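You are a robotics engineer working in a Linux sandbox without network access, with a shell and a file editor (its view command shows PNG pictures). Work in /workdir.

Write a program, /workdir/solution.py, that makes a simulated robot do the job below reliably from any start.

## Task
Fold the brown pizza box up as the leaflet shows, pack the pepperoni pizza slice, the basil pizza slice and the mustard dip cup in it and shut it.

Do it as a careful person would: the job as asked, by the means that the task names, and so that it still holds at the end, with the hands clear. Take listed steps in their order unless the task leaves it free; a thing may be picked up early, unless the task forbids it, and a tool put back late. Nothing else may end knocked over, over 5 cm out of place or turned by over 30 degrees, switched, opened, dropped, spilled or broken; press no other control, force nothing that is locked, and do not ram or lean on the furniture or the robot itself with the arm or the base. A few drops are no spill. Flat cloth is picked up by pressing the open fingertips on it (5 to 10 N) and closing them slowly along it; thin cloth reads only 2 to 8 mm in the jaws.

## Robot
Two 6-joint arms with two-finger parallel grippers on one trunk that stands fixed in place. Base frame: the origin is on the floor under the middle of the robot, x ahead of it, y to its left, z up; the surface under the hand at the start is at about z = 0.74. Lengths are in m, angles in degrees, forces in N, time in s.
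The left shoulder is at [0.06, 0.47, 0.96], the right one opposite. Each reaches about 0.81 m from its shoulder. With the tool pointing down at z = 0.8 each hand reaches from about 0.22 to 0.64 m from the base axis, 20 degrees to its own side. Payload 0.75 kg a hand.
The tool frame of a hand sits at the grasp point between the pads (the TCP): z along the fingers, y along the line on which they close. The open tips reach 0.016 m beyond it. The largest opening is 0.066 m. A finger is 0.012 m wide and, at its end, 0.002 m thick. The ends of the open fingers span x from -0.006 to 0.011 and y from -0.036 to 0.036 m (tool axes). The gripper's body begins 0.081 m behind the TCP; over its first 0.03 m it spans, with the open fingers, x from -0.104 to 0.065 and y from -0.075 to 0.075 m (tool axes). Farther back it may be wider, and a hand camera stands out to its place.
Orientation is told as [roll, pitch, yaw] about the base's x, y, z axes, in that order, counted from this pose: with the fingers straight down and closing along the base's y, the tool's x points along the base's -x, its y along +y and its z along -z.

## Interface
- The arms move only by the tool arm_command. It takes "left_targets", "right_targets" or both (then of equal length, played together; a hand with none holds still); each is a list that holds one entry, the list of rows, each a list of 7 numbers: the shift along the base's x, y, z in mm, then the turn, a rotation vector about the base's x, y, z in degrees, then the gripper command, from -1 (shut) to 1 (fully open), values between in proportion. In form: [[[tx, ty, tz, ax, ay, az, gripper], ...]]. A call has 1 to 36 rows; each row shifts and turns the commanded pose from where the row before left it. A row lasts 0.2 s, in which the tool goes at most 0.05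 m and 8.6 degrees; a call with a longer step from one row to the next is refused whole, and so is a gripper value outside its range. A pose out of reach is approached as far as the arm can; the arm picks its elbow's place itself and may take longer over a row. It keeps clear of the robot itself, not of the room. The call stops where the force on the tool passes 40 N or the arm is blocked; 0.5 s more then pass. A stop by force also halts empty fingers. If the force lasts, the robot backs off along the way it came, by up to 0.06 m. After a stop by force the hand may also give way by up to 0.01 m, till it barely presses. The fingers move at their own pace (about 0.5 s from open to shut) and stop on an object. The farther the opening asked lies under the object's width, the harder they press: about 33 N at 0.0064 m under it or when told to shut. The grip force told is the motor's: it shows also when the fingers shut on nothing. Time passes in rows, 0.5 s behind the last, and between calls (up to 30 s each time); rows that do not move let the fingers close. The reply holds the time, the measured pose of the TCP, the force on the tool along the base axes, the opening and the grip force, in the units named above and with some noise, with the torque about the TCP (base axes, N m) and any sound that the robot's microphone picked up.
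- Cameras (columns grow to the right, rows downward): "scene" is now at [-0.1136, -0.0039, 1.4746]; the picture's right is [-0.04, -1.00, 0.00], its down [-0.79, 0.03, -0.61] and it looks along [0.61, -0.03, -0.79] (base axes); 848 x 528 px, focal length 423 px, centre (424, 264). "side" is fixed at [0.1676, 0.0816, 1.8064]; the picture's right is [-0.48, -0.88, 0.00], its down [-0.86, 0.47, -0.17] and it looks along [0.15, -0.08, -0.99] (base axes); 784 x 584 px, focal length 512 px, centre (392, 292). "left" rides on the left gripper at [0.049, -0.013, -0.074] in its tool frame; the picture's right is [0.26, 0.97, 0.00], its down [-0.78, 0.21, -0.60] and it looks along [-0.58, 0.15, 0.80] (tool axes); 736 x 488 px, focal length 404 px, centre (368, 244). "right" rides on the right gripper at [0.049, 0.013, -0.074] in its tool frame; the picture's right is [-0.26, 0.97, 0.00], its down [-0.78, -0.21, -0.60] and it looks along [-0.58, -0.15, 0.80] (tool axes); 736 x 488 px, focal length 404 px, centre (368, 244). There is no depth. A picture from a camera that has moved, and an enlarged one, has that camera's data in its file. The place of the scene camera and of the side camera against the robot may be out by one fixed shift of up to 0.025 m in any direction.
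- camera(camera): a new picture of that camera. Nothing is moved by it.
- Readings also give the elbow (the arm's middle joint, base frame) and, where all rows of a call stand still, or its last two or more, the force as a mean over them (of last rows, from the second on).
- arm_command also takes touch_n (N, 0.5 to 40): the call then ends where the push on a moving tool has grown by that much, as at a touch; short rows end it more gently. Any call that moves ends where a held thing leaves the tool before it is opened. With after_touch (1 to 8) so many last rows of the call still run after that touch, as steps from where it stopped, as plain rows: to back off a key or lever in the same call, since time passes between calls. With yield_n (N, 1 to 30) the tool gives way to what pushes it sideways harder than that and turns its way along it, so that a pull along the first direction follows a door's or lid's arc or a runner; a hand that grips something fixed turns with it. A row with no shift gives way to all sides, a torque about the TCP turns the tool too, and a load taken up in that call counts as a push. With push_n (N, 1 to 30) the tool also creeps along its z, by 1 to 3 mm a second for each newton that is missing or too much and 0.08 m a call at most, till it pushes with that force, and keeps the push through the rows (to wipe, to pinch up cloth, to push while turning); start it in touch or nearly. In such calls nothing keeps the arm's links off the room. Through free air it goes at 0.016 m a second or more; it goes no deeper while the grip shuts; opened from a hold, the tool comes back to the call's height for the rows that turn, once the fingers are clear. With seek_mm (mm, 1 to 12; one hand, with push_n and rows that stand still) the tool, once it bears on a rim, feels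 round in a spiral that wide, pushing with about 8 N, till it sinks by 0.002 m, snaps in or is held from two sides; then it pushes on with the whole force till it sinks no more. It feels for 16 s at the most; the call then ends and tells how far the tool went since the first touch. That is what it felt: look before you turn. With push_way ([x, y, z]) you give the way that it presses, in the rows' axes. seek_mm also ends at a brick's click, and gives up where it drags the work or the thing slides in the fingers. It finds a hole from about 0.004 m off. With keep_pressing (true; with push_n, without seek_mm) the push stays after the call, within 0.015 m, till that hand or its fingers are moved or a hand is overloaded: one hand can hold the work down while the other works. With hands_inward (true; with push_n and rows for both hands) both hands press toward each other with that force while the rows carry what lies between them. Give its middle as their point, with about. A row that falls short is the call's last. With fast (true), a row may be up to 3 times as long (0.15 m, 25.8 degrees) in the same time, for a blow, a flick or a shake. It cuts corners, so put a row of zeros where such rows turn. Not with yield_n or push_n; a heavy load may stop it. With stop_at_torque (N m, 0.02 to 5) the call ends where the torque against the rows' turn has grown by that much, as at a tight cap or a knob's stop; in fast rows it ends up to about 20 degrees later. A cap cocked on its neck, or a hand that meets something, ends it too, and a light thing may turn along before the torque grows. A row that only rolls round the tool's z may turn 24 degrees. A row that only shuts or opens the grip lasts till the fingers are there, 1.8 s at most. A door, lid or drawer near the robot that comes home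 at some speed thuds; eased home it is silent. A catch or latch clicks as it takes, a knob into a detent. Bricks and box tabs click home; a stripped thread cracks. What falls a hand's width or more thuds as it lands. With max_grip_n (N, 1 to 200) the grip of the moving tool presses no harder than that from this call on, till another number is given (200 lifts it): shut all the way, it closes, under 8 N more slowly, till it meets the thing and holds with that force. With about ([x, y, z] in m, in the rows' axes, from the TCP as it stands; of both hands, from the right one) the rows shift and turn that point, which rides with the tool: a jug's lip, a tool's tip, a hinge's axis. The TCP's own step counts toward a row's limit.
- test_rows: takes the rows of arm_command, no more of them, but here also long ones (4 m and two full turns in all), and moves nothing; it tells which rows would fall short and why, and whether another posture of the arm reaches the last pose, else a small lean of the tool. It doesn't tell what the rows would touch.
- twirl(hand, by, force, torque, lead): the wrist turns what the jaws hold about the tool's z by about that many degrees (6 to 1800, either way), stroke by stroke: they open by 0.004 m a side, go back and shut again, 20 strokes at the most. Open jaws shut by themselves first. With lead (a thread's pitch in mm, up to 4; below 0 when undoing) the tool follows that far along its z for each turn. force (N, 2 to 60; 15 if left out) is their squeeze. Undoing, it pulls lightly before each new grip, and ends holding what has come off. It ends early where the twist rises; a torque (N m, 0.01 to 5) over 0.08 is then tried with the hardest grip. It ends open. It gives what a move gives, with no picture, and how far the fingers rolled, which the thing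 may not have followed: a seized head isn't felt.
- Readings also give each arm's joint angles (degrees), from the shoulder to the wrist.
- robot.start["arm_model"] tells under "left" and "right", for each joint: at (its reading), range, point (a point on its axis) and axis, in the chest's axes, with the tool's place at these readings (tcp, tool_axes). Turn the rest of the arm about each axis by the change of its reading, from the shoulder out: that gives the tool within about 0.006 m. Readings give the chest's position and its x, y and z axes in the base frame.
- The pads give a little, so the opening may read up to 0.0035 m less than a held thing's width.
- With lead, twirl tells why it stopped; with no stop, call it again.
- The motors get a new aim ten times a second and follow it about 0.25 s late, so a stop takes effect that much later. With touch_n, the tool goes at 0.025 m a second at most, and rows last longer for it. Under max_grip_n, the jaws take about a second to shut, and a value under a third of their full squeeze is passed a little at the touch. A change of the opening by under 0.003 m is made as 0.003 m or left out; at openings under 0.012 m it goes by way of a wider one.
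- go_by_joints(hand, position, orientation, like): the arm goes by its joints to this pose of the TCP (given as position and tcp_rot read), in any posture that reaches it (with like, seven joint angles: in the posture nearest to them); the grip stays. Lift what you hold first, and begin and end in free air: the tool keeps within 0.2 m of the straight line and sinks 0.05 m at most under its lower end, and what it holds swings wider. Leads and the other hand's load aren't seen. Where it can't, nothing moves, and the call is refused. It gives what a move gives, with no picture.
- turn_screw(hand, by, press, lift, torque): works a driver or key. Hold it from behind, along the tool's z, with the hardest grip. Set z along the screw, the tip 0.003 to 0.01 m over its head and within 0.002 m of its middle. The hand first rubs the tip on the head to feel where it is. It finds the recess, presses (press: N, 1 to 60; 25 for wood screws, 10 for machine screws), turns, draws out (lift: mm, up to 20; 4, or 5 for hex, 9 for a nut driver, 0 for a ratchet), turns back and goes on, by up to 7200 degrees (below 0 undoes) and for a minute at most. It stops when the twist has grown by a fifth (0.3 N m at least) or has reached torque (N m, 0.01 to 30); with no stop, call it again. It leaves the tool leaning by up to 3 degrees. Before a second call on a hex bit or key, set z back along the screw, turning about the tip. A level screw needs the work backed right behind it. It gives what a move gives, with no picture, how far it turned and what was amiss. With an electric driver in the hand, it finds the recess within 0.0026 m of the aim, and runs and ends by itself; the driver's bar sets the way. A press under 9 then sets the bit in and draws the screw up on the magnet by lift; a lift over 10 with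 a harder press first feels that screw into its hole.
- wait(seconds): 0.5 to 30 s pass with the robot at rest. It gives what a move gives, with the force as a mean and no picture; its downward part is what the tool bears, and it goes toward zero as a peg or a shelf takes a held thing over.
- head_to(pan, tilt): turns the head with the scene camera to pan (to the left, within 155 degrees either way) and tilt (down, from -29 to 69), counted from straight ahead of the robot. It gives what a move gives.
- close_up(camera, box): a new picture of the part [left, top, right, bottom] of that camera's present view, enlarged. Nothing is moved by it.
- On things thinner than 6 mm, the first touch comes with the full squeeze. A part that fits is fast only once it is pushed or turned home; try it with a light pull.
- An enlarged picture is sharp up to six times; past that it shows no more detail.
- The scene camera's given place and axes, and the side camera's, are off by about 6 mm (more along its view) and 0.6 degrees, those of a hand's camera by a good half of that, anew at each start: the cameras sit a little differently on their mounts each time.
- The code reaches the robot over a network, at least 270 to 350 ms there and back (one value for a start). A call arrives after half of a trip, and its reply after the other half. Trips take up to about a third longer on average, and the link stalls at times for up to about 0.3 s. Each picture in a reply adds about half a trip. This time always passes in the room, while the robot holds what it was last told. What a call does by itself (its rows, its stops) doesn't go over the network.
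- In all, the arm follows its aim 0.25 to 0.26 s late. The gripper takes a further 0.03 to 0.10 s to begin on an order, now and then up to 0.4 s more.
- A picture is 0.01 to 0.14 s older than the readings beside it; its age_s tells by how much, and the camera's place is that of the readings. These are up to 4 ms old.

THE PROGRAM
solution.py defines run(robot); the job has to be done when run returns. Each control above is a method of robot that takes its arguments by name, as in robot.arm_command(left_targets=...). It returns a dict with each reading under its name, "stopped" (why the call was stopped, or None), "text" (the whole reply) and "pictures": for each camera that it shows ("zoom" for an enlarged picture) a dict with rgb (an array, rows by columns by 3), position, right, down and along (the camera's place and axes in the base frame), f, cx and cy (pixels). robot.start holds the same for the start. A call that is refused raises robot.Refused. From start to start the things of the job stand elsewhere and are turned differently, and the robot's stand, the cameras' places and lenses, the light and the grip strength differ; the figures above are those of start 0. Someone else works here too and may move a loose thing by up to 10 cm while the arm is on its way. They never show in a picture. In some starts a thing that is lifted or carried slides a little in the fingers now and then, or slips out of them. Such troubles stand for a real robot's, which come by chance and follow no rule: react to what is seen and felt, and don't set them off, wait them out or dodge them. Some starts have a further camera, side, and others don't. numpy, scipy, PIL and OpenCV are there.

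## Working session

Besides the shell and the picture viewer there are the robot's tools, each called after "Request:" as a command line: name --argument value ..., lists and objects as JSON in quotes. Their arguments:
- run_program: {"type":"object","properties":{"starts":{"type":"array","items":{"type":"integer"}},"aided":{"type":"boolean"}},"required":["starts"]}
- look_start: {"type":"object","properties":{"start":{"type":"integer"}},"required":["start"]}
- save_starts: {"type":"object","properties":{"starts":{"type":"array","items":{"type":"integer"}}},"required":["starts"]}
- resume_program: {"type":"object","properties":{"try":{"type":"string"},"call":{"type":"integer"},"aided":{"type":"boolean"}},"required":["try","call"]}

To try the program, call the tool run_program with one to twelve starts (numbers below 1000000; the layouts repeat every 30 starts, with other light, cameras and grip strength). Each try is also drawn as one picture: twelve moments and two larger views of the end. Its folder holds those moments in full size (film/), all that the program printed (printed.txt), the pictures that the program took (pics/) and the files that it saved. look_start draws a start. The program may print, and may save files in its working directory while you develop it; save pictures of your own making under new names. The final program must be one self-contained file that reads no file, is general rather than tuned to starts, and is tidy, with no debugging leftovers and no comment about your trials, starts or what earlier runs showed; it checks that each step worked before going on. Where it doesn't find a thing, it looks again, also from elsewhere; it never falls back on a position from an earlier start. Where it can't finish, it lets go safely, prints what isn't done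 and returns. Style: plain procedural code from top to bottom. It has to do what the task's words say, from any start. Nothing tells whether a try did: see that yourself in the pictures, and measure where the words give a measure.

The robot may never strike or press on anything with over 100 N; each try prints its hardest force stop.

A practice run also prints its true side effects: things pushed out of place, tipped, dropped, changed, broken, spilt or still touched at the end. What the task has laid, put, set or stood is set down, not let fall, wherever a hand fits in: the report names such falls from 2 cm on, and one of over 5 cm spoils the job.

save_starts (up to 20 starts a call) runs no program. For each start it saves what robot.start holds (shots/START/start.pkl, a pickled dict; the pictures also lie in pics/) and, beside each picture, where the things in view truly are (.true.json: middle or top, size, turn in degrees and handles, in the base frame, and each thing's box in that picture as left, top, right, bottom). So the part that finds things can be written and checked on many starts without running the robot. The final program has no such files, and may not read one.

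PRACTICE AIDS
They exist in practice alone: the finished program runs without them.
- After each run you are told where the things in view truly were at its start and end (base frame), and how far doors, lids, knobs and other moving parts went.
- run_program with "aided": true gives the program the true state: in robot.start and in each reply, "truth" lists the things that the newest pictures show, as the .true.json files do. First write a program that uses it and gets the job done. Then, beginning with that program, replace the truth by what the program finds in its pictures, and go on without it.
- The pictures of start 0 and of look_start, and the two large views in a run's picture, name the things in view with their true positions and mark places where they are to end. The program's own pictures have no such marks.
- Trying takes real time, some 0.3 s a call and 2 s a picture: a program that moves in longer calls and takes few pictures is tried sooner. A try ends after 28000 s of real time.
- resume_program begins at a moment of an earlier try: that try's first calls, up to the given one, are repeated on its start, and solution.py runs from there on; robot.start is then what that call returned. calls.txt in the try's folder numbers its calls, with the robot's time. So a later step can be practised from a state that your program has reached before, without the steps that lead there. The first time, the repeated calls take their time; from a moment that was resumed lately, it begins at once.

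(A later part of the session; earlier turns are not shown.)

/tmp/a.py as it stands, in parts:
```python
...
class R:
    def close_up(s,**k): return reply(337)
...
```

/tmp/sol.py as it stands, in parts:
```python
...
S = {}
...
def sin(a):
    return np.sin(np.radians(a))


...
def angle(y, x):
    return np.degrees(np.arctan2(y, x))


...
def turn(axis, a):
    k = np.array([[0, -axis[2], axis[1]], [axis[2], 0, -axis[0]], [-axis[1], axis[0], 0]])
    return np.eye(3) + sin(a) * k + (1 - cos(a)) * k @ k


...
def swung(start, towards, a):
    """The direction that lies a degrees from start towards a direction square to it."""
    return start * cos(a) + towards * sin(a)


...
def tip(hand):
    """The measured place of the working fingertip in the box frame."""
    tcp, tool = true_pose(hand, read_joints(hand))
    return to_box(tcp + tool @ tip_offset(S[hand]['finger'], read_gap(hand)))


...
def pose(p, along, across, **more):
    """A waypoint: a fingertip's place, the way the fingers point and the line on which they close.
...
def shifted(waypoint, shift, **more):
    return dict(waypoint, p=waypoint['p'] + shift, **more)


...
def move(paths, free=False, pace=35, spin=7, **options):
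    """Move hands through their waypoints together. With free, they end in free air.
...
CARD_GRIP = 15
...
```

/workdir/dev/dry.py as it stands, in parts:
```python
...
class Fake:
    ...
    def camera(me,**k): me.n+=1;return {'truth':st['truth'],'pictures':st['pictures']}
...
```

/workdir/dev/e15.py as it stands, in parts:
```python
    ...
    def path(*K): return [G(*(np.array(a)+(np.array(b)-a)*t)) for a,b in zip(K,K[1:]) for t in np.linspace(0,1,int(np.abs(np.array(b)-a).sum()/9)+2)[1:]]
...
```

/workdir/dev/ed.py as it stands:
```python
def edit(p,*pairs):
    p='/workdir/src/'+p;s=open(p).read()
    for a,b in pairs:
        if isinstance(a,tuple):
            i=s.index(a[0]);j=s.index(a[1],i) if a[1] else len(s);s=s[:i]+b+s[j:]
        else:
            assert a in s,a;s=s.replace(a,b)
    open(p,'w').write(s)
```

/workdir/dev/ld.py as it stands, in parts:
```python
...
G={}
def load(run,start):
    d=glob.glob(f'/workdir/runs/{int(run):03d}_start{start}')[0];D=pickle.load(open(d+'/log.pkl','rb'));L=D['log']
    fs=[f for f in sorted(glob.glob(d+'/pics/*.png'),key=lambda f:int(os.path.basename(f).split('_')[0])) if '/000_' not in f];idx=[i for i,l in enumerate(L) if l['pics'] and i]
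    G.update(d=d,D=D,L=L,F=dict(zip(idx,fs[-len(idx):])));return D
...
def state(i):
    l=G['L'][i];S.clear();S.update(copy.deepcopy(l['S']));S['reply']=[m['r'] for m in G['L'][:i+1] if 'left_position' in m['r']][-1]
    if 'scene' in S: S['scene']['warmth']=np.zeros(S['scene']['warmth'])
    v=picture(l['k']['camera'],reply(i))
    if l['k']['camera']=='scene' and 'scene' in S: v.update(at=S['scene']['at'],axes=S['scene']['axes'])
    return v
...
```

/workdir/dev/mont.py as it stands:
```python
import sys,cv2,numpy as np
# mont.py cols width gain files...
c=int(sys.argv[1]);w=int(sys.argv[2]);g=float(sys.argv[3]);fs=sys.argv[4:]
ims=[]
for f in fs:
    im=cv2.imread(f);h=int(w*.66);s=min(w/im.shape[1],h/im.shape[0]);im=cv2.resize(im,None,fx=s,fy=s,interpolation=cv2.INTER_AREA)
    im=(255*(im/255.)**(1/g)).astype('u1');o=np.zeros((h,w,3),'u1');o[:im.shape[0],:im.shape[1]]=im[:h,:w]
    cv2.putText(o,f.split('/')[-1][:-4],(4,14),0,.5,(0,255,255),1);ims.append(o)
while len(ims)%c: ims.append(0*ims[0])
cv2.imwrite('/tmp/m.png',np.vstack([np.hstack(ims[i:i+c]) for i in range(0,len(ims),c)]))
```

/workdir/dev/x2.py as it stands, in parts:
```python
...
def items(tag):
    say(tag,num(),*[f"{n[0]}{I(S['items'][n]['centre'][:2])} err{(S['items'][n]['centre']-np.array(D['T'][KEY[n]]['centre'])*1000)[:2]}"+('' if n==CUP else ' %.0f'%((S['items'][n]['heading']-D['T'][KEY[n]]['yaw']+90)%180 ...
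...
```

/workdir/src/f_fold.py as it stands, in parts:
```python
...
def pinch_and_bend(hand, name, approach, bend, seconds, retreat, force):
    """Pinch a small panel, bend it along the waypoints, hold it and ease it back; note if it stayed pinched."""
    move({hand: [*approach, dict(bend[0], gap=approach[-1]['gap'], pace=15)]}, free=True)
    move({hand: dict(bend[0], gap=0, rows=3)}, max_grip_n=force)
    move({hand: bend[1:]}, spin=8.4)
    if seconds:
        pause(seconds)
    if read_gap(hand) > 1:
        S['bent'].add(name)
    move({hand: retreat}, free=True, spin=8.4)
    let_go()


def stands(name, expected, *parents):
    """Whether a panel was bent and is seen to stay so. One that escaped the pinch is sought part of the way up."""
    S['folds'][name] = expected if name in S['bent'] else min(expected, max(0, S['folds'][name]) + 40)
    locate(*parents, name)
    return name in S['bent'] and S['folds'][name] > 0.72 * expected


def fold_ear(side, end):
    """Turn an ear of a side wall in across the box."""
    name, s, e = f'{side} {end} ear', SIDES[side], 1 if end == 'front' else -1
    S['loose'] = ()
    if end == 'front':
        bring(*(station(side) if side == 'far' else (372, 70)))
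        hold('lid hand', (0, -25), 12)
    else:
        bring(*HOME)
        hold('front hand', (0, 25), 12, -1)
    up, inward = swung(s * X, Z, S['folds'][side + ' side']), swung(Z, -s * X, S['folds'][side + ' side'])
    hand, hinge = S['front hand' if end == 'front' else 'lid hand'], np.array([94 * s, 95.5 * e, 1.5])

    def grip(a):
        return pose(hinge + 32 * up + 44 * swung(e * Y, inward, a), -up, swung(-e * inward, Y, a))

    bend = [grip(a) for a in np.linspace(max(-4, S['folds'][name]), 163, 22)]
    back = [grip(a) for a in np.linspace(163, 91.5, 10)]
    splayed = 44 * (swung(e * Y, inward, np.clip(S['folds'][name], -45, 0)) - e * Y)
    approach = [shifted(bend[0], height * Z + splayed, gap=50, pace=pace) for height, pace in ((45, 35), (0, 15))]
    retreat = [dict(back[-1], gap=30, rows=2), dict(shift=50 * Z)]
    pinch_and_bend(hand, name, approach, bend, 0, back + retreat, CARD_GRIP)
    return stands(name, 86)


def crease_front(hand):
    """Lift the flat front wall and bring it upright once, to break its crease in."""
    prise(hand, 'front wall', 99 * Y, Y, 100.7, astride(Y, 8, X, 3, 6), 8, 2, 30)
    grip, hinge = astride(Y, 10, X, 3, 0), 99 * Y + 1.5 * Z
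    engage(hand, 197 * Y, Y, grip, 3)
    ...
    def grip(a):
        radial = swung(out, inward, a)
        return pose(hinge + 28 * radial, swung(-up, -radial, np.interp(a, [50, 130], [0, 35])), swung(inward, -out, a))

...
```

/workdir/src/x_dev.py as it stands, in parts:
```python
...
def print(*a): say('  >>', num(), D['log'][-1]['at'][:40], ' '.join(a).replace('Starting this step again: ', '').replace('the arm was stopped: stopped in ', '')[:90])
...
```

View /workdir/runs/088_start163/film/10_688s.png

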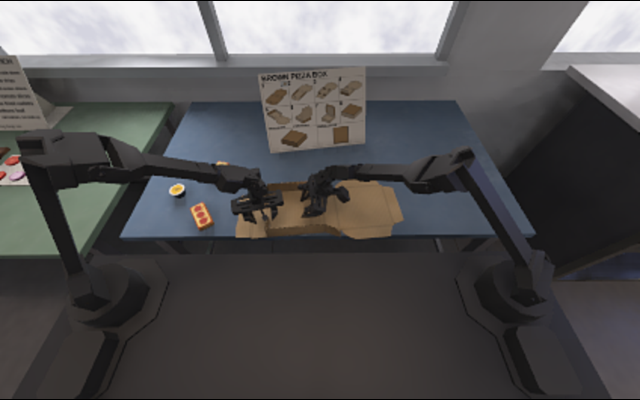

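```bash
cd /workdir && ./o 089 | tail -8; sed -n 188,236p runs/088_start163/calls.txt | tr '\n' ';'; ls runs/088_start163/pics | tail -32 | tr '\n' ' '; python dev/tr.py 89 163 200 214 rs,rfe
```

```text
== 089_start163
0 find the blank and ok #38 63s (479 -9 13) err(0 0) 0.0 | seen | true 
1 make room for the  ok #97 201s (428 96 0) err(-0 0) 0.1 | seen | true 
2 near side wall ok #137 305s (429 43 -0) err(-0 -0) -0.4 | seen ns=89 nfe=-26 nbe=-25 | true rs=90 rbe=-24 rfe=-24
3 far side wall ok #183 419s (347 100 3) err(0 -0) -0.5 | seen fs=89 ffe=-41 fbe=-41 | true ls=95 lfe=-41 lbe=-41
4 far front ear ok #195 456s (346 99 3) err(0 0) -0.4 | seen ffe=85 | true ls=89 lfe=85
5 near front ear ok #214 517s (369 73 1) err(-0 -0) -0.1 | seen nfe=86 | true rfe=86
END #214 516.7
188 432.0 s arm_command;189 438.9 s arm_command;190 439.3 s close_up;191 440.2 s close_up;192 446.1 s arm_command;193 446.4 s close_up;194 449.3 s arm_command;195 449.7 s close_up;196 454.8 s arm_command;197 456.4 s arm_command;198 461.7 s arm_command;199 465.6 s arm_command;200 468.9 s arm_command;201 475.6 s arm_command;202 476.1 s close_up;203 476.9 s close_up;204 482.7 s arm_command;205 483.1 s close_up;206 485.9 s arm_command;207 490.0 s arm_command;208 491.9 s arm_command;209 498.4 s arm_command;210 498.8 s close_up;211 504.7 s arm_command;212 505.1 s close_up;213 507.9 s arm_command;214 508.3 s close_up;215 515.2 s arm_command;216 517.1 s arm_command;217 522.6 s arm_command;218 526.5 s arm_command;219 533.1 s arm_command;220 533.4 s close_up;221 539.4 s arm_command;222 539.9 s close_up;223 542.7 s arm_command;224 543.1 s close_up;225 549.9 s arm_command;226 551.8 s arm_command;227 557.0 s arm_command;228 561.3 s arm_command;229 564.9 s arm_command;230 571.5 s arm_command;231 572.0 s close_up;232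 572.8 s close_up;233 578.1 s arm_command;234 578.5 s close_up;235 581.3 s arm_command;236 585.5 s arm_command;282_zoom.json 282_zoom.png 284_zoom.json 284_zoom.png 286_zoom.json 286_zoom.png 294_zoom.json 294_zoom.png 295_zoom.json 295_zoom.png 297_zoom.json 297_zoom.png 303_zoom.json 303_zoom.png 305_zoom.json 305_zoom.png 310_zoom.json 310_zoom.png 312_zoom.json 312_zoom.png 314_zoom.json 314_zoom.png 321_zoom.json 321_zoom.png 323_zoom.json 323_zoom.png 329_zoom.json 329_zoom.png 331_zoom.json 331_zoom.png 333_zoom.json 333_zoom.png 200 drag:1033  l(-1 24 4) lag(0 2 1) F(-5 5 9) g66 r(2 -251 2) lag(2 -1 1) F(-1 5 10) g66 rs=90 rfe=-24
201 drag:1035  l(-5 26 4) lag(-3 2 1) F(0 -0 -3) g66 r(4 -252 4) lag(2 -1 1) F(-0 -0 -1) g66 rs=90 rfe=-24
202 let_go:974  rfe=-24
203 locate:917 243 rfe=-24
204 press:948  r(0 -23 27) lag(0 2 1) F(0 1 2) g66 rs=90 rfe=-24
205 locate:917 245 rs=90 rfe=-24
206 press:950  r(-1 -25 3) lag(-1 -0 -2) F(1 2 12) g66 rs=90 rfe=-24
207 locate:917 247 rs=90 rfe=-24
208 pinch_and_bend:1140  l(-97 139 34) lag(1 0 1) F(-0 2 1) g51 r(-1 -25 3) lag(-1 -0 -2) F(0 1 14) g66 rs=90 rfe=-24
209 pinch_and_bend:1141  l(-97 140 34) lag(0 1 1) F(1 -2 -3) g27 r(-1 -25 3) lag(-1 -0 -2) F(-1 0 15) g66 rs=90 rfe=-19
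210 pinch_and_bend:1142  l(-80 55 35) lag(1 2 1) F(2 -3 -0) g2 r(-1 -25 3) lag(-1 -0 -2) F(-1 -0 15) g66 rs=90 rfe=162
211 pinch_and_bend:1147  l(-51 95 85) lag(-1 1 1) F(1 -1 -3) g30 r(-1 -25 3) lag(-1 -0 -2) F(-0 -0 15) g66 rs=89 rfe=86
212 let_go:974  r(-1 -25 3) lag(-1 -0 -2) F(-0 -1 14) g66 rs=89 rfe=86
213 let_go:974  rfe=86
214 locate:917 255 rfe=86
```

```bash
cd /workdir && cat > solution.py <<'E'
import numpy as np
def run(robot):
    r = robot.start
    print({k: v for k, v in r.items() if k.startswith('left') or k == 'stopped'})
    for c in ('left', 'right'):
        p = robot.camera(camera=c)
    p = robot.close_up(camera='scene', box=[290, 220, 450, 330])
    print([(t['name'][-16:], t.get('now'), t['centre']) for t in p.get('truth', []) if 'ear' in t['name'] or 'side' in t['name'] or t['name'].endswith('box')])
E
python dev/mont.py 3 600 1.0 $(ls runs/088_start163/pics/*_zoom.png | sed -n '/\/2[3-6][0-9]_/p' | tail -9); ls runs/088_start163/pics/*_zoom.png | sed -n '/\/2[3-6][0-9]_/p' | tail -9 | xargs -n1 basename | tr '\n' ' '
```

```text
241_zoom.png 242_zoom.png 244_zoom.png 250_zoom.png 252_zoom.png 254_zoom.png 261_zoom.png 263_zoom.png 265_zoom.png 
```

Request:
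resume_program --try "088_start163" --call 217 --aided true

```text
start 163: the program crashed; ended at 525 s after 3 calls; force stops 0; side effects: pizza box is still touched; pizza box right front ear is still touched; picture: runs/090_start163/film.png
truly, at the start (base frame, m): brown pizza box middle [0.481, -0.008, 0.741], turned -167.0 degrees; pepperoni pizza slice middle [0.355, 0.39, 0.75], turned 34.0 degrees; brown pizza box inside top [0.482, -0.01, 0.743], turned -167.0 degrees; basil pizza slice middle [0.66, 0.299, 0.75], turned 169.0 degrees; mustard dip cup middle [0.438, -0.439, 0.754], turned -78.0 degrees; brown pizza box right side middle [0.366, -0.035, 0.741], turned to 0.0 degrees (shut 90.0, open 0.0); brown pizza box right back ear middle [0.394, -0.154, 0.741], turned to 0.0 degrees (shut 90.0, open 0.0); brown pizza box right front ear middle [0.338, 0.087, 0.741], turned to -0.0 degrees (shut 90.0, open 0.0); brown pizza box back wall middle [0.509, -0.128, 0.741], turned to -0.0 degrees (shut 90.0, open 0.0); brown pizza box inner wall middle [0.441, 0.165, 0.741], turned to 0.0 degrees (shut 90.0, open 0.0); brown pizza box right lid wing middle [0.432, -0.271, 0.741], turned to 0.0 degrees (shut 90.0, open 0.0); brown pizza box wall top middle [0.447, 0.139, 0.741], turned to -0.0 degrees (shut 90.0, open 0.0); brown pizza box front wall middle [0.453, 0.112, 0.741], turned to -0.0 degrees (shut 90.0, open 0.0); brown pizza box lid middle [0.536, -0.243, 0.741], turned to 0.0 degrees (shut 90.0, open 0.0); brown pizza box left side middle [0.596, 0.019, 0.741], turned to 0.0 degrees (shut 90.0, open 0.0); brown pizza box left front ear middle [0.568, 0.141, 0.741], turned to -0.0 degrees (shut 90.0, open 0.0)
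truly, at the end (base frame, m): brown pizza box middle [0.379, 0.069, 0.742], turned 179.0 degrees; pepperoni pizza slice middle [0.355, 0.39, 0.75], turned 34.0 degrees; brown pizza box inside top [0.379, 0.068, 0.743], turned 179.0 degrees; basil pizza slice middle [0.561, 0.381, 0.75], turned 168.0 degrees; mustard dip cup middle [0.46, 0.504, 0.754], turned -77.0 degrees; brown pizza box right front ear middle [0.317, 0.164, 0.764], turned to 94.0 degrees (shut 90.0, open 0.0); brown pizza box front wall middle [0.38, 0.193, 0.742], turned to 0.0 degrees (shut 90.0, open 0.0); brown pizza box back wall middle [0.378, -0.054, 0.741], turned to 0.1 degrees (shut 90.0, open 0.0); brown pizza box wall top middle [0.381, 0.22, 0.742], turned to 0.1 degrees (shut 90.0, open 0.0); brown pizza box left side middle [0.474, 0.068, 0.766], turned to 88.3 degrees (shut 90.0, open 0.0); brown pizza box right side middle [0.287, 0.07, 0.766], turned to 94.3 degrees (shut 90.0, open 0.0); brown pizza box inner wall middle [0.381, 0.247, 0.742], turned to -0.0 degrees (shut 90.0, open 0.0); brown pizza box left front ear middle [0.446, 0.167, 0.767], turned to 84.7 degrees (shut 90.0, open 0.0); brown pizza box left back ear middle [0.489, -0.049, 0.765], turned to -35.7 degrees (shut 90.0, open 0.0); brown pizza box right back ear middle [0.274, -0.05, 0.766], turned to -26.1 degrees (shut 90.0, open 0.0); brown pizza box lid middle [0.377, -0.172, 0.741], turned to -0.0 degrees (shut 90.0, open 0.0)
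truly, parts that move: brown pizza box right side turns from 90 (shut) to 0 (open) degrees: 0 at the start, 0 to 151.7 on the way, 94.3 at the end; brown pizza box right back ear turns from 90 (shut) to 0 (open) degrees: 0 at the start, -48.7 to 0 on the way, -26.1 at the end; brown pizza box right front ear turns from 90 (shut) to 0 (open) degrees: -0 at the start, -48.7 to 94 on the way, 94 at the end; brown pizza box back wall turns from 90 (shut) to 0 (open) degrees: -0 at the start, -0 to 0.1 on the way, 0.1 at the end; brown pizza box inner wall turns from 90 (shut) to 0 (open) degrees: 0 at the start, 0 to 0 on the way, -0 at the end; brown pizza box right lid wing turns from 90 (shut) to 0 (open) degrees: 0 at the start, 0 to 0.1 on the way, 0.1 at the end; brown pizza box wall top turns from 90 (shut) to 0 (open) degrees: -0 at the start, -0 to 0.1 on the way, 0.1 at the end; brown pizza box front wall turns from 90 (shut) to 0 (open) degrees: -0 at the start, -0 to -0 on the way, 0 at the end
{'stopped': 'stopped in row 21 (left hand): the arm was blocked; the commanded pose is now the measured one', 'left_position': [0.3256, 0.1576, 0.7892], 'left_tcp_rot': [2.6, 1.6, -52.7], 'left_ft_force': [0.0, 3.2, 0.2], 'left_torque': [-0.12, -0.11, 0.21], 'left_grip_width': 0.0162, 'left_grip_force': 14.7, 'left_joint angles': [50.9, 28.8, 0.0, 104.4, -3.6, 48.4, 0.5], 'left_elbow': [0.184, 0.3171, 1.1939], "left joints allow a turn about the tool's z of": [170.0, -170.0]}
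Traceback (most recent call last):
  File "solution.py", line 8, in run
    print([(t['name'][-16:], t.get('now'), t['centre']) for t in p.get('truth', []) if 'ear' in t['name'] or 'side' in t['name'] or t['name'].endswith('box')])
                                           ~^^^^^^^^^^
KeyError: 'centre'
```

View /tmp/m.png

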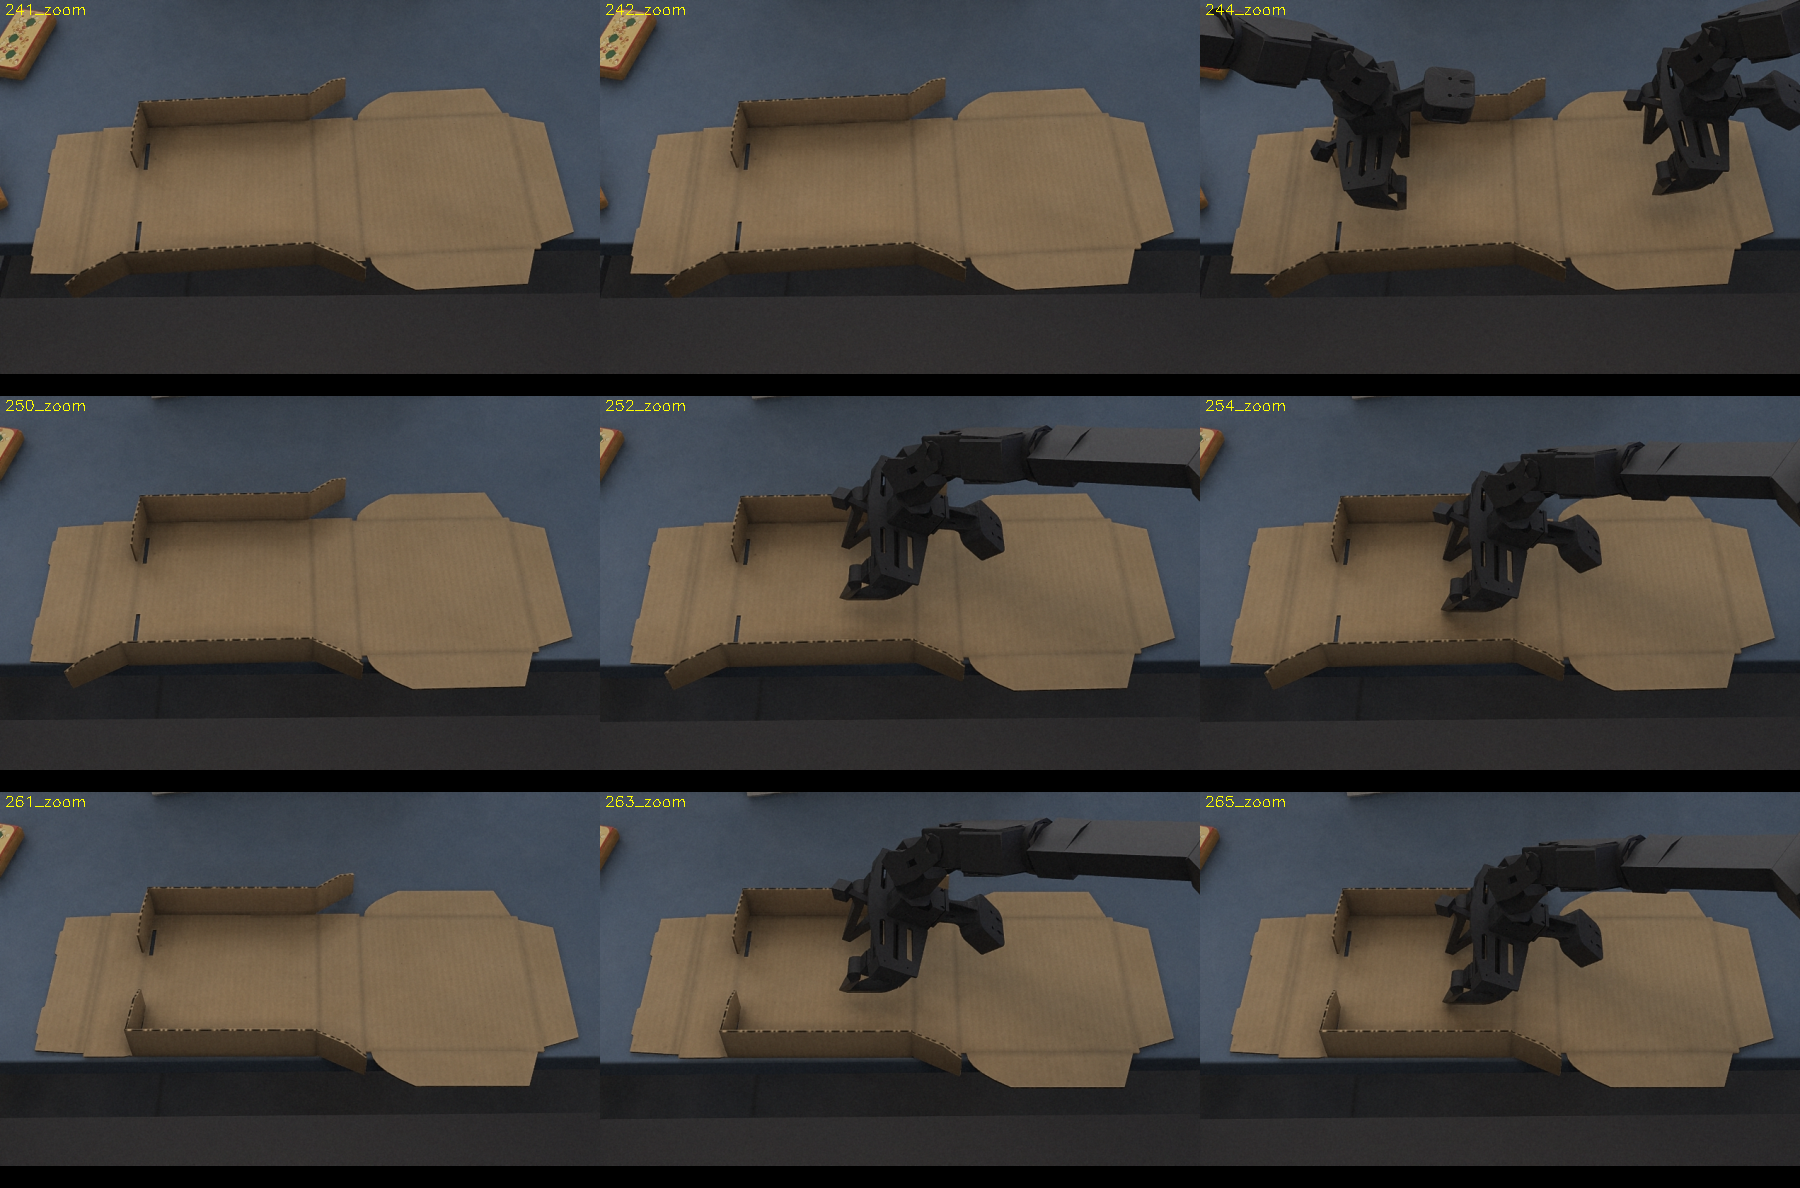

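```bash
cd /workdir && python - <<'E'
import sys; sys.path.insert(0,'dev')
from ed import edit
edit('f_fold.py',
('''    """Turn an ear of a side wall in across the box."""''',
 '''    """Turn an ear of a side wall in across the box, tipping the wall out so that the ear clears the floor's slots."""'''),
('''    def grip(a):
        return pose(hinge + 32 * up + 44 * swung(e * Y, inward, a), -up, swung(-e * inward, Y, a))

    bend = [grip(a) for a in np.linspace(max(-4, S['folds'][name]), 163, 22)]
    back = [grip(a) for a in np.linspace(163, 91.5, 10)]
''',
'''    def grip(a, tilt=8):
        p = hinge + turn(s * Y, tilt * sin(a)) @ (32 * up + 44 * swung(e * Y, inward, a))
        return pose(p, -up, swung(-e * inward, Y, a))

    start = max(-4, S['folds'][name])
    bend = [grip(start, 0)] + [grip(a) for a in np.linspace(start, 163, 22)]
    back = [grip(a) for a in np.linspace(163, 89, 10)]
'''),
('''    pinch_and_bend(hand, name, approach, bend, 0, back + retreat, CARD_GRIP)
    return stands(name, 86)
''',
'''    try:
        pinch_and_bend(hand, name, approach, bend, 0, back + retreat, CARD_GRIP)
    except RuntimeError:
        reached = tip(hand) - hinge
        S['folds'][name] = min(95, angle(reached @ inward, e * reached[1]))
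        raise
    return stands(name, 86)
'''))
E
cat > /tmp/inj.py <<'E'
TRIES=3
_pb=pinch_and_bend; _n=[0]
def pinch_and_bend(hand,name,approach,bend,*a):
    if name=='near front ear' and not _n[0]:
        _n[0]=1
        bend=bend[:2]+[shifted(w,(-11*Z+7*X)*max(0,sin(x))) for w,x in zip(bend[2:],np.linspace(4,163,21))]
    return _pb(hand,name,approach,bend,*a)
E
./mkr 89 163 4 7 /tmp/inj.py; grep -n "loose" dev/ld.py; sed -i "s/l=G\['L'\]\[i\];S.clear();S.update(copy.deepcopy(l\['S'\]))/l=G['L'][i];S.clear();S.update(loose=(),bent=set());S.update(copy.deepcopy(l['S']))/" dev/ld.py
```

```text
try 089_start163 call 183
```

Request:
resume_program --try "089_start163" --call 183 --aided true

```text
start 163: the program ran to its end; ended at 583 s after 51 calls; force stops 0; side effects: none; picture: runs/091_start163/film.png
truly, at the start (base frame, m): brown pizza box middle [0.481, -0.008, 0.741], turned -167.0 degrees; pepperoni pizza slice middle [0.355, 0.39, 0.75], turned 34.0 degrees; brown pizza box inside top [0.482, -0.01, 0.743], turned -167.0 degrees; basil pizza slice middle [0.66, 0.299, 0.75], turned 169.0 degrees; mustard dip cup middle [0.438, -0.439, 0.754], turned -78.0 degrees; brown pizza box right side middle [0.366, -0.035, 0.741], turned to 0.0 degrees (shut 90.0, open 0.0); brown pizza box right back ear middle [0.394, -0.154, 0.741], turned to 0.0 degrees (shut 90.0, open 0.0); brown pizza box right front ear middle [0.338, 0.087, 0.741], turned to -0.0 degrees (shut 90.0, open 0.0); brown pizza box back wall middle [0.509, -0.128, 0.741], turned to -0.0 degrees (shut 90.0, open 0.0); brown pizza box inner wall middle [0.441, 0.165, 0.741], turned to 0.0 degrees (shut 90.0, open 0.0); brown pizza box right lid wing middle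 [0.432, -0.271, 0.741], turned to 0.0 degrees (shut 90.0, open 0.0); brown pizza box wall top middle [0.447, 0.139, 0.741], turned to -0.0 degrees (shut 90.0, open 0.0); brown pizza box front wall middle [0.453, 0.112, 0.741], turned to -0.0 degrees (shut 90.0, open 0.0); brown pizza box lid middle [0.536, -0.243, 0.741], turned to 0.0 degrees (shut 90.0, open 0.0); brown pizza box left side middle [0.596, 0.019, 0.741], turned to 0.0 degrees (shut 90.0, open 0.0); brown pizza box left front ear middle [0.568, 0.141, 0.741], turned to -0.0 degrees (shut 90.0, open 0.0)
truly, at the end (base frame, m): brown pizza box middle [0.376, 0.074, 0.741], turned 178.0 degrees; pepperoni pizza slice middle [0.355, 0.39, 0.75], turned 34.0 degrees; brown pizza box inside top [0.376, 0.072, 0.743], turned 178.0 degrees; basil pizza slice middle [0.566, 0.38, 0.75], turned 169.0 degrees; mustard dip cup middle [0.462, 0.504, 0.754], turned -79.0 degrees; brown pizza box lid flap middle [0.366, -0.281, 0.742], turned to 0.0 degrees (shut 90.0, open 0.0); brown pizza box inner wall middle [0.381, 0.252, 0.742], turned to -0.0 degrees (shut 90.0, open 0.0); brown pizza box wall top middle [0.38, 0.225, 0.742], turned to 0.2 degrees (shut 90.0, open 0.0); brown pizza box front wall middle [0.379, 0.197, 0.742], turned to 0.1 degrees (shut 90.0, open 0.0); brown pizza box right front ear middle [0.315, 0.169, 0.763], turned to 94.1 degrees (shut 90.0, open 0.0); brown pizza box left front ear middle [0.444, 0.17, 0.767], turned to 86.5 degrees (shut 90.0, open 0.0); brown pizza box lid middle [0.369, -0.167, 0.741], turned to -0.0 degrees (shut 90.0, open 0.0); brown pizza box right lid wing middle [0.261, -0.167, 0.742], turned to 0.0 degrees (shut 90.0, open 0.0); brown pizza box left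 lid wing middle [0.477, -0.173, 0.742], turned to 0.0 degrees (shut 90.0, open 0.0)
truly, parts that move: brown pizza box right side turns from 90 (shut) to 0 (open) degrees: 0 at the start, 0 to 151.1 on the way, 94.6 at the end; brown pizza box right back ear turns from 90 (shut) to 0 (open) degrees: 0 at the start, -46.4 to 0 on the way, -24.5 at the end; brown pizza box right front ear turns from 90 (shut) to 0 (open) degrees: -0 at the start, -46.4 to 94.1 on the way, 94.1 at the end; brown pizza box back wall turns from 90 (shut) to 0 (open) degrees: -0 at the start, -0 to -0 on the way, 0 at the end; brown pizza box inner wall turns from 90 (shut) to 0 (open) degrees: 0 at the start, 0 to 0 on the way, -0 at the end; brown pizza box right lid wing turns from 90 (shut) to 0 (open) degrees: 0 at the start, 0 to 0 on the way, 0 at the end; brown pizza box wall top turns from 90 (shut) to 0 (open) degrees: -0 at the start, -0 to 0.2 on the way, 0.2 at the end; brown pizza box front wall turns from 90 (shut) to 0 (open) degrees: -0 at the start, -0 to 0.1 on the way, 0.1 at the end
```

```bash
cd /workdir && ./o; (timeout 400 python dev/lv.py 69 70 72 74 | tail -5)
```

```text
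== 091_start163
4 far front ear ok #195 457s (347 99 3) err(-0 -1) -0.4 | seen ffe=86 | true ls=88 lfe=87
  >> #210 pinch_and_bend:1142<pinch_and_bend:1584< row 22 (left hand): the arm was blocked; the commanded pose is now the measured one.
5 near front ear FAIL #212 514s (369 74 1) err(-3 3) 0.8 | seen nfe=95 | true rs=94 rfe=94
5 near front ear FAIL #224 550s (371 76 -2) err(-1 0) -0.0 | seen nfe=86 | true 
  >> #232 pinch_and_bend:1142<pinch_and_bend:1584< row 22 (left hand): the arm was blocked; the commanded pose is now the measured one.
5 near front ear FAIL #234 583s (371 76 -2) err(-3 3) -0.1 | seen nfe=95 | true 
END #234 583.2
377 cases 0 bad
```

```bash
cd /workdir && python dev/tr.py 91 163 206 234 rs,rfe; python - <<'E'
import sys;sys.path.insert(0,'/workdir/dev')
from ld import *
D=load(91,163);L=G['L']
for i,l in enumerate(L):
    if i+D['n0'] in (219,220,221,222,230,231,232): print(i+D['n0'],l['at'][:30],l['r'].get('stopped'),l['r'].get('left_grip_width'),l['r'].get('left_grip_force'),l['r'].get('left_torque'))
E
sed -n 1,75p src/b_vision.py | grep -n -i -B1 -A22 "^PANELS"
```

```text
206 press:950  r(-0 -25 3) lag(-0 -0 -2) F(-2 -0 14) g66 rs=90 rfe=-24
207 locate:917 250 rs=90 rfe=-24
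208 pinch_and_bend:1140  l(-97 139 34) lag(1 -0 0) F(-1 2 -0) g51 r(-0 -25 3) lag(0 -0 -2) F(-2 -2 14) g66 rs=90 rfe=-24
209 pinch_and_bend:1141  l(-97 140 35) lag(0 1 1) F(1 -3 -2) g26 r(-0 -25 3) lag(0 -0 -2) F(-1 -2 14) g66 rs=90 rfe=-18
210 pinch_and_bend:1142  l(-47 90 30) lag(34 37 -1) F(-0 -0 3) g17 r(3 -29 3) lag(3 -4 -2) F(-2 -3 7) g66 rs=94 rfe=94
211 let_go:974  r(3 -29 4) lag(0 0 0) F(-0 -0 0) g66 rs=94 rfe=94
212 let_go:974  rfe=94
213 locate:917 257 rfe=94
214 press:948  r(-0 -25 29) lag(-0 0 4) F(-1 -1 2) g66 rs=94 rfe=94
215 locate:917 259 rs=94 rfe=94
216 press:950  r(3 -26 3) lag(3 -1 -2) F(-1 -0 16) g66 rs=94 rfe=94
217 locate:917 261 rs=94 rfe=94
218 pinch_and_bend:1140  l(-52 91 34) lag(-2 -1 -0) F(0 -0 2) g50 r(3 -25 3) lag(3 -0 -2) F(-0 -0 15) g66 rs=94 rfe=94
219 pinch_and_bend:1141  l(-49 90 35) lag(2 -2 1) F(-1 0 0) g25 r(3 -25 3) lag(3 -0 -2) F(-1 -1 15) g66 rs=94 rfe=94
220 pinch_and_bend:1142  l(-82 55 35) lag(2 1 0) F(2 -3 -1) g0 r(1 -26 3) lag(1 -1 -2) F(-2 -2 17) g66 rs=94 rfe=94
221 pinch_and_bend:1147  l(-54 97 91) lag(2 1 1) F(1 0 -2) g30 r(-1 -23 3) lag(-1 2 -2) F(0 2 13) g66 rs=94 rfe=94
222 let_go:974  r(-1 -23 3) lag(-1 2 -2) F(-0 0 13) g66 rs=94 rfe=94
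223 let_go:974  rfe=94
224 locate:917 269 rfe=94
225 locate:917 270 rfe=94
226 press:948  r(-0 -24 31) lag(-0 1 5) F(0 1 1) g66 rs=94 rfe=94
227 locate:917 272 rs=94 rfe=94
228 press:950  r(0 -24 3) lag(0 1 -2) F(-1 -1 15) g66 rs=94 rfe=94
229 locate:917 274 rs=94 rfe=94
230 pinch_and_bend:1140  l(-50 100 37) lag(1 2 3) F(-0 0 2) g50 r(0 -24 3) lag(0 1 -2) F(-1 -2 17) g66 rs=94 rfe=94
231 pinch_and_bend:1141  l(-50 97 34) lag(0 -2 0) F(-2 2 1) g20 r(0 -24 3) lag(0 1 -2) F(-1 -2 15) g66 rs=94 rfe=94
232 pinch_and_bend:1142  l(-51 91 35) lag(32 37 1) F(0 -0 2) g14 r(3 -27 3) lag(3 -2 -1) F(-3 -5 6) g66 rs=95 rfe=94
233 let_go:974  r(3 -27 4) lag(0 0 0) F(0 -1 0) g66 rs=95 rfe=94
234 let_go:974  rfe=94
219 pinch_and_bend:1141<pinch_and_ None 0.0251 0.1 [0.05, 0.02, -0.02]
220 pinch_and_bend:1142<pinch_and_ None 0.0 20.5 [0.04, 0.06, 0.0]
221 pinch_and_bend:1147<pinch_and_ None 0.03 0.0 [-0.07, -0.06, 0.02]
222 let_go:974<pinch_and_bend:1148 None 0.0659 0.1 [-0.01, -0.08, 0.02]
230 pinch_and_bend:1140<pinch_and_ None 0.05 0.1 [0.05, 0.07, 0.01]
231 pinch_and_bend:1141<pinch_and_ None 0.0203 0.1 [0.03, 0.03, 0.0]
232 pinch_and_bend:1142<pinch_and_ stopped in row 22 (left hand): the arm was blocked; the commanded pose is now the measured one 0.0137 14.4 [0.05, -0.01, 0.16]
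41-
42:PANELS = card_panels()
43-EDGES = {name: edge_points(panel[3]) for name, panel in PANELS.items()}
44-
45-
46-def folded(folds):
47-    """Each panel's rotation and shift in the box frame at these fold angles."""
48-    frames = {None: (np.eye(3), np.zeros(3))}
49-    for name, (parent, hinge, out, _) in PANELS.items():
50-        rotation, shift = frames[parent]
51-        fold, hinge = turn(np.array([out[1], -out[0], 0]), folds.get(name, 0)), np.array([*hinge, 1.5])
52-        frames[name] = rotation @ fold, shift + rotation @ (hinge - fold @ hinge)
53-    return frames
54-
55-
56-def card_points(folds, outward=0):
57-    """Each panel's edge points in the box frame, moved outward by so much."""
58-    frames = folded(folds)
59-    return [(points + outward * normals) @ frames[name][0].T + frames[name][1]
60-            for name, (points, normals) in EDGES.items()]
61-
62-
63-# ---------------------------------------------------------------- pictures
64-
```

```bash
cd /workdir && python - <<'E'
import sys; sys.path.insert(0,'dev')
from ed import edit
edit('f_fold.py',
('''    move({hand: dict(bend[0], gap=0, rows=3)}, max_grip_n=force)
''','''    move({hand: [dict(bend[0], gap=0), dict(rows=6)]}, max_grip_n=force)
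'''))
E
./mkr 89 163 4 7 /tmp/inj.py
```

```text
try 089_start163 call 183
```

Request:
resume_program --try "089_start163" --call 183 --aided true

```text
start 163: the program ran to its end; ended at 587 s after 52 calls; force stops 0; side effects: none; picture: runs/092_start163/film.png
truly, at the start (base frame, m): brown pizza box middle [0.481, -0.008, 0.741], turned -167.0 degrees; pepperoni pizza slice middle [0.355, 0.39, 0.75], turned 34.0 degrees; brown pizza box inside top [0.482, -0.01, 0.743], turned -167.0 degrees; basil pizza slice middle [0.66, 0.299, 0.75], turned 169.0 degrees; mustard dip cup middle [0.438, -0.439, 0.754], turned -78.0 degrees; brown pizza box right side middle [0.366, -0.035, 0.741], turned to 0.0 degrees (shut 90.0, open 0.0); brown pizza box right back ear middle [0.394, -0.154, 0.741], turned to 0.0 degrees (shut 90.0, open 0.0); brown pizza box right front ear middle [0.338, 0.087, 0.741], turned to -0.0 degrees (shut 90.0, open 0.0); brown pizza box back wall middle [0.509, -0.128, 0.741], turned to -0.0 degrees (shut 90.0, open 0.0); brown pizza box inner wall middle [0.441, 0.165, 0.741], turned to 0.0 degrees (shut 90.0, open 0.0); brown pizza box right lid wing middle [0.432, -0.271, 0.741], turned to 0.0 degrees (shut 90.0, open 0.0); brown pizza box wall top middle [0.447, 0.139, 0.741], turned to -0.0 degrees (shut 90.0, open 0.0); brown pizza box front wall middle [0.453, 0.112, 0.741], turned to -0.0 degrees (shut 90.0, open 0.0); brown pizza box lid middle [0.536, -0.243, 0.741], turned to 0.0 degrees (shut 90.0, open 0.0); brown pizza box left side middle [0.596, 0.019, 0.741], turned to 0.0 degrees (shut 90.0, open 0.0); brown pizza box left front ear middle [0.568, 0.141, 0.741], turned to -0.0 degrees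 (shut 90.0, open 0.0)
truly, at the end (base frame, m): brown pizza box middle [0.375, 0.071, 0.741], turned 178.0 degrees; pepperoni pizza slice middle [0.355, 0.39, 0.75], turned 34.0 degrees; brown pizza box inside top [0.375, 0.069, 0.743], turned 178.0 degrees; basil pizza slice middle [0.566, 0.38, 0.75], turned 169.0 degrees; mustard dip cup middle [0.462, 0.504, 0.754], turned -79.0 degrees; brown pizza box lid flap middle [0.363, -0.284, 0.742], turned to 0.0 degrees (shut 90.0, open 0.0); brown pizza box inner wall middle [0.381, 0.248, 0.742], turned to -0.0 degrees (shut 90.0, open 0.0); brown pizza box wall top middle [0.38, 0.221, 0.742], turned to 0.3 degrees (shut 90.0, open 0.0); brown pizza box front wall middle [0.379, 0.194, 0.742], turned to 0.1 degrees (shut 90.0, open 0.0); brown pizza box right front ear middle [0.315, 0.166, 0.763], turned to 94.0 degrees (shut 90.0, open 0.0); brown pizza box lid middle [0.367, -0.171, 0.741], turned to 0.0 degrees (shut 90.0, open 0.0); brown pizza box left front ear middle [0.444, 0.166, 0.766], turned to 86.7 degrees (shut 90.0, open 0.0); brown pizza box right lid wing middle [0.259, -0.17, 0.742], turned to 0.0 degrees (shut 90.0, open 0.0); brown pizza box left lid wing middle [0.475, -0.177, 0.742], turned to 0.0 degrees (shut 90.0, open 0.0)
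truly, parts that move: brown pizza box right side turns from 90 (shut) to 0 (open) degrees: 0 at the start, 0 to 94.6 on the way, 94.3 at the end; brown pizza box right back ear turns from 90 (shut) to 0 (open) degrees: 0 at the start, -24.5 to 0 on the way, -24.5 at the end; brown pizza box right front ear turns from 90 (shut) to 0 (open) degrees: -0 at the start, -24.5 to 94.1 on the way, 94 at the end; brown pizza box back wall turns from 90 (shut) to 0 (open) degrees: -0 at the start, -0 to -0 on the way, 0 at the end; brown pizza box inner wall turns from 90 (shut) to 0 (open) degrees: 0 at the start, 0 to 0 on the way, -0 at the end; brown pizza box right lid wing turns from 90 (shut) to 0 (open) degrees: 0 at the start, 0 to 0 on the way, 0 at the end; brown pizza box wall top turns from 90 (shut) to 0 (open) degrees: -0 at the start, -0 to 0.3 on the way, 0.3 at the end; brown pizza box front wall turns from 90 (shut) to 0 (open) degrees: -0 at the start, -0 to 0.1 on the way, 0.1 at the end
```

```bash
cd /workdir && ./o; python dev/tr.py 92 163 188 270 rs,rfe,ls,lfe,lbe,rbe | grep pinch_and
```

```text
== 092_start163
4 far front ear ok #195 457s (347 99 3) err(-0 -0) -0.5 | seen ffe=86 | true ls=88 lfe=87
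  >> #210 pinch_and_bend:1142<pinch_and_bend:1584< row 22 (left hand): the arm was blocked; the commanded pose is now the measured one.
5 near front ear FAIL #212 515s (373 70 0) err(-4 4) 0.1 | seen nfe=95 | true rs=94 rfe=94
  >> #220 pinch_and_bend:1142<pinch_and_bend:1584< row 22 (left hand): the arm was blocked; the commanded pose is now the measured one.
5 near front ear FAIL #222 548s (376 66 -1) err(-1 3) 0.4 | seen | true 
5 near front ear FAIL #235 586s (373 69 -2) err(-0 -1) -0.1 | seen nfe=86 | true 
END #235 586.0
189 pinch_and_bend:1140  l(98 141 32) lag(1 1 -2) F(3 -3 -1) g49 r(2 -26 3) lag(2 -1 -2) F(1 0 14) g66 rs=90 rfe=-24 ls=95 lfe=-31 lbe=-41 rbe=-24
190 pinch_and_bend:1141  l(98 138 36) lag(0 -1 2) F(1 -1 0) g5 r(2 -26 3) lag(2 -1 -2) F(-0 -0 16) g66 rs=90 rfe=-24 ls=94 lfe=-9 lbe=-41 rbe=-24
191 pinch_and_bend:1142  l(84 56 36) lag(1 2 2) F(-6 6 3) g2 r(2 -26 3) lag(2 -1 -2) F(1 1 15) g66 rs=90 rfe=-24 ls=88 lfe=164 lbe=-41 rbe=-24
192 pinch_and_bend:1147  l(56 95 90) lag(0 -1 -0) F(-0 0 -2) g30 r(2 -26 3) lag(2 -1 -2) F(-0 -1 14) g66 rs=90 rfe=-24 ls=88 lfe=87 lbe=-41 rbe=-24
208 pinch_and_bend:1140  l(-98 139 34) lag(0 -0 0) F(-1 2 -0) g51 r(1 -23 3) lag(1 2 -2) F(-3 -3 16) g66 rs=90 rfe=-24 ls=88 lfe=87 lbe=-41 rbe=-24
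209 pinch_and_bend:1141  l(-98 140 35) lag(-0 1 1) F(0 -1 -2) g6 r(1 -23 3) lag(1 2 -2) F(-2 -3 15) g66 rs=90 rfe=-7 ls=88 lfe=87 lbe=-41 rbe=-24
210 pinch_and_bend:1142  l(-47 90 29) lag(34 37 -2) F(-0 1 2) g17 r(5 -26 3) lag(5 -1 -1) F(-2 -2 6) g66 rs=94 rfe=94 ls=88 lfe=87 lbe=-41 rbe=-24
218 pinch_and_bend:1140  l(-51 93 34) lag(-1 2 0) F(1 0 2) g50 r(2 -24 3) lag(2 1 -2) F(-2 -3 17) g66 rs=94 rfe=94 ls=88 lfe=87 lbe=-41 rbe=-24
219 pinch_and_bend:1141  l(-49 94 34) lag(2 2 0) F(-3 4 7) g2 r(3 -24 3) lag(3 1 -2) F(-3 -3 16) g66 rs=94 rfe=94 ls=88 lfe=87 lbe=-41 rbe=-24
220 pinch_and_bend:1142  l(-49 91 34) lag(34 37 0) F(-0 1 0) g14 r(4 -26 4) lag(4 -1 -1) F(-2 -3 6) g66 rs=95 rfe=94 ls=88 lfe=87 lbe=-41 rbe=-24
228 pinch_and_bend:1140  l(-51 92 33) lag(-0 0 -1) F(1 -1 1) g50 r(3 -24 3) lag(3 1 -2) F(-3 -6 18) g66 rs=94 rfe=94 ls=88 lfe=87 lbe=-41 rbe=-24
229 pinch_and_bend:1141  l(-48 93 37) lag(3 2 3) F(-0 3 -2) g4 r(3 -24 3) lag(3 1 -2) F(-4 -4 20) g66 rs=94 rfe=94 ls=88 lfe=87 lbe=-41 rbe=-24
230 pinch_and_bend:1142  l(-63 72 39) lag(20 18 5) F(-1 1 -0) g0 r(1 -23 3) lag(2 3 -1) F(-2 -3 6) g66 rs=94 rfe=94 ls=88 lfe=87 lbe=-41 rbe=-24
231 pinch_and_bend:1142  l(-81 56 33) lag(2 3 -2) F(3 -5 -2) g0 r(2 -23 3) lag(2 3 -2) F(1 0 16) g66 rs=94 rfe=94 ls=88 lfe=87 lbe=-41 rbe=-24
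232 pinch_and_bend:1147  l(-56 97 88) lag(-1 1 -2) F(-0 -0 -2) g30 r(-2 -20 3) lag(-2 6 -2) F(1 4 14) g66 rs=94 rfe=94 ls=88 lfe=87 lbe=-41 rbe=-24
```

```bash
cd /workdir && python - <<'E'
import sys; sys.path.insert(0,'dev')
from ed import edit
edit('f_fold.py',
('''    def grip(a, tilt=8):
''','''    def grip(a, tilt=10):
'''),
('''    bend = [grip(start, 0)] + [grip(a) for a in np.linspace(start, 163, 22)]
''','''    bend = [grip(start, 0), dict(grip(start, 22), rows=4)]
    bend += [grip(a, np.interp(a - start, [15, 45], [22, 10])) for a in np.linspace(start, 163, 22)[1:]]
'''))
E
./mkr 89 163 4 7 /tmp/inj.py
```

```text
try 089_start163 call 183
```

Request:
resume_program --try "089_start163" --call 183 --aided true

```text
start 163: the program ran to its end; ended at 621 s after 62 calls; force stops 0; side effects: none; picture: runs/093_start163/film.png
truly, at the start (base frame, m): brown pizza box middle [0.481, -0.008, 0.741], turned -167.0 degrees; pepperoni pizza slice middle [0.355, 0.39, 0.75], turned 34.0 degrees; brown pizza box inside top [0.482, -0.01, 0.743], turned -167.0 degrees; basil pizza slice middle [0.66, 0.299, 0.75], turned 169.0 degrees; mustard dip cup middle [0.438, -0.439, 0.754], turned -78.0 degrees; brown pizza box right side middle [0.366, -0.035, 0.741], turned to 0.0 degrees (shut 90.0, open 0.0); brown pizza box right back ear middle [0.394, -0.154, 0.741], turned to 0.0 degrees (shut 90.0, open 0.0); brown pizza box right front ear middle [0.338, 0.087, 0.741], turned to -0.0 degrees (shut 90.0, open 0.0); brown pizza box back wall middle [0.509, -0.128, 0.741], turned to -0.0 degrees (shut 90.0, open 0.0); brown pizza box inner wall middle [0.441, 0.165, 0.741], turned to 0.0 degrees (shut 90.0, open 0.0); brown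 pizza box right lid wing middle [0.432, -0.271, 0.741], turned to 0.0 degrees (shut 90.0, open 0.0); brown pizza box wall top middle [0.447, 0.139, 0.741], turned to -0.0 degrees (shut 90.0, open 0.0); brown pizza box front wall middle [0.453, 0.112, 0.741], turned to -0.0 degrees (shut 90.0, open 0.0); brown pizza box lid middle [0.536, -0.243, 0.741], turned to 0.0 degrees (shut 90.0, open 0.0); brown pizza box left side middle [0.596, 0.019, 0.741], turned to 0.0 degrees (shut 90.0, open 0.0); brown pizza box left front ear middle [0.568, 0.141, 0.741], turned to -0.0 degrees (shut 90.0, open 0.0)
truly, at the end (base frame, m): brown pizza box middle [0.375, 0.022, 0.742], turned 180.0 degrees; pepperoni pizza slice middle [0.355, 0.39, 0.75], turned 34.0 degrees; brown pizza box inside top [0.375, 0.02, 0.743], turned 180.0 degrees; basil pizza slice middle [0.566, 0.38, 0.75], turned 169.0 degrees; mustard dip cup middle [0.462, 0.504, 0.754], turned -79.0 degrees; brown pizza box lid flap middle [0.374, -0.333, 0.742], turned to 0.0 degrees (shut 90.0, open 0.0); brown pizza box lid middle [0.374, -0.22, 0.741], turned to 0.0 degrees (shut 90.0, open 0.0); brown pizza box right lid wing middle [0.266, -0.223, 0.742], turned to 0.0 degrees (shut 90.0, open 0.0); brown pizza box inner wall middle [0.375, 0.199, 0.742], turned to -0.0 degrees (shut 90.0, open 0.0); brown pizza box left lid wing middle [0.482, -0.223, 0.742], turned to 0.0 degrees (shut 90.0, open 0.0); brown pizza box wall top middle [0.375, 0.172, 0.742], turned to 0.1 degrees (shut 90.0, open 0.0); brown pizza box front wall middle [0.375, 0.145, 0.742], turned to 0.2 degrees (shut 90.0, open 0.0)
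truly, parts that move: brown pizza box right side turns from 90 (shut) to 0 (open) degrees: 0 at the start, 0 to 90 on the way, 85.3 at the end; brown pizza box right back ear turns from 90 (shut) to 0 (open) degrees: 0 at the start, -24.5 to 162.4 on the way, 86 at the end; brown pizza box right front ear turns from 90 (shut) to 0 (open) degrees: -0 at the start, -24.5 to 161.2 on the way, 87.2 at the end; brown pizza box back wall turns from 90 (shut) to 0 (open) degrees: -0 at the start, -0 to 0.1 on the way, 0 at the end; brown pizza box inner wall turns from 90 (shut) to 0 (open) degrees: 0 at the start, 0 to 0 on the way, -0 at the end; brown pizza box right lid wing turns from 90 (shut) to 0 (open) degrees: 0 at the start, 0 to 0 on the way, 0 at the end; brown pizza box wall top turns from 90 (shut) to 0 (open) degrees: -0 at the start, -0 to 0.1 on the way, 0.1 at the end; brown pizza box front wall turns from 90 (shut) to 0 (open) degrees: -0 at the start, -0 to 0.2 on the way, 0.2 at the end
```

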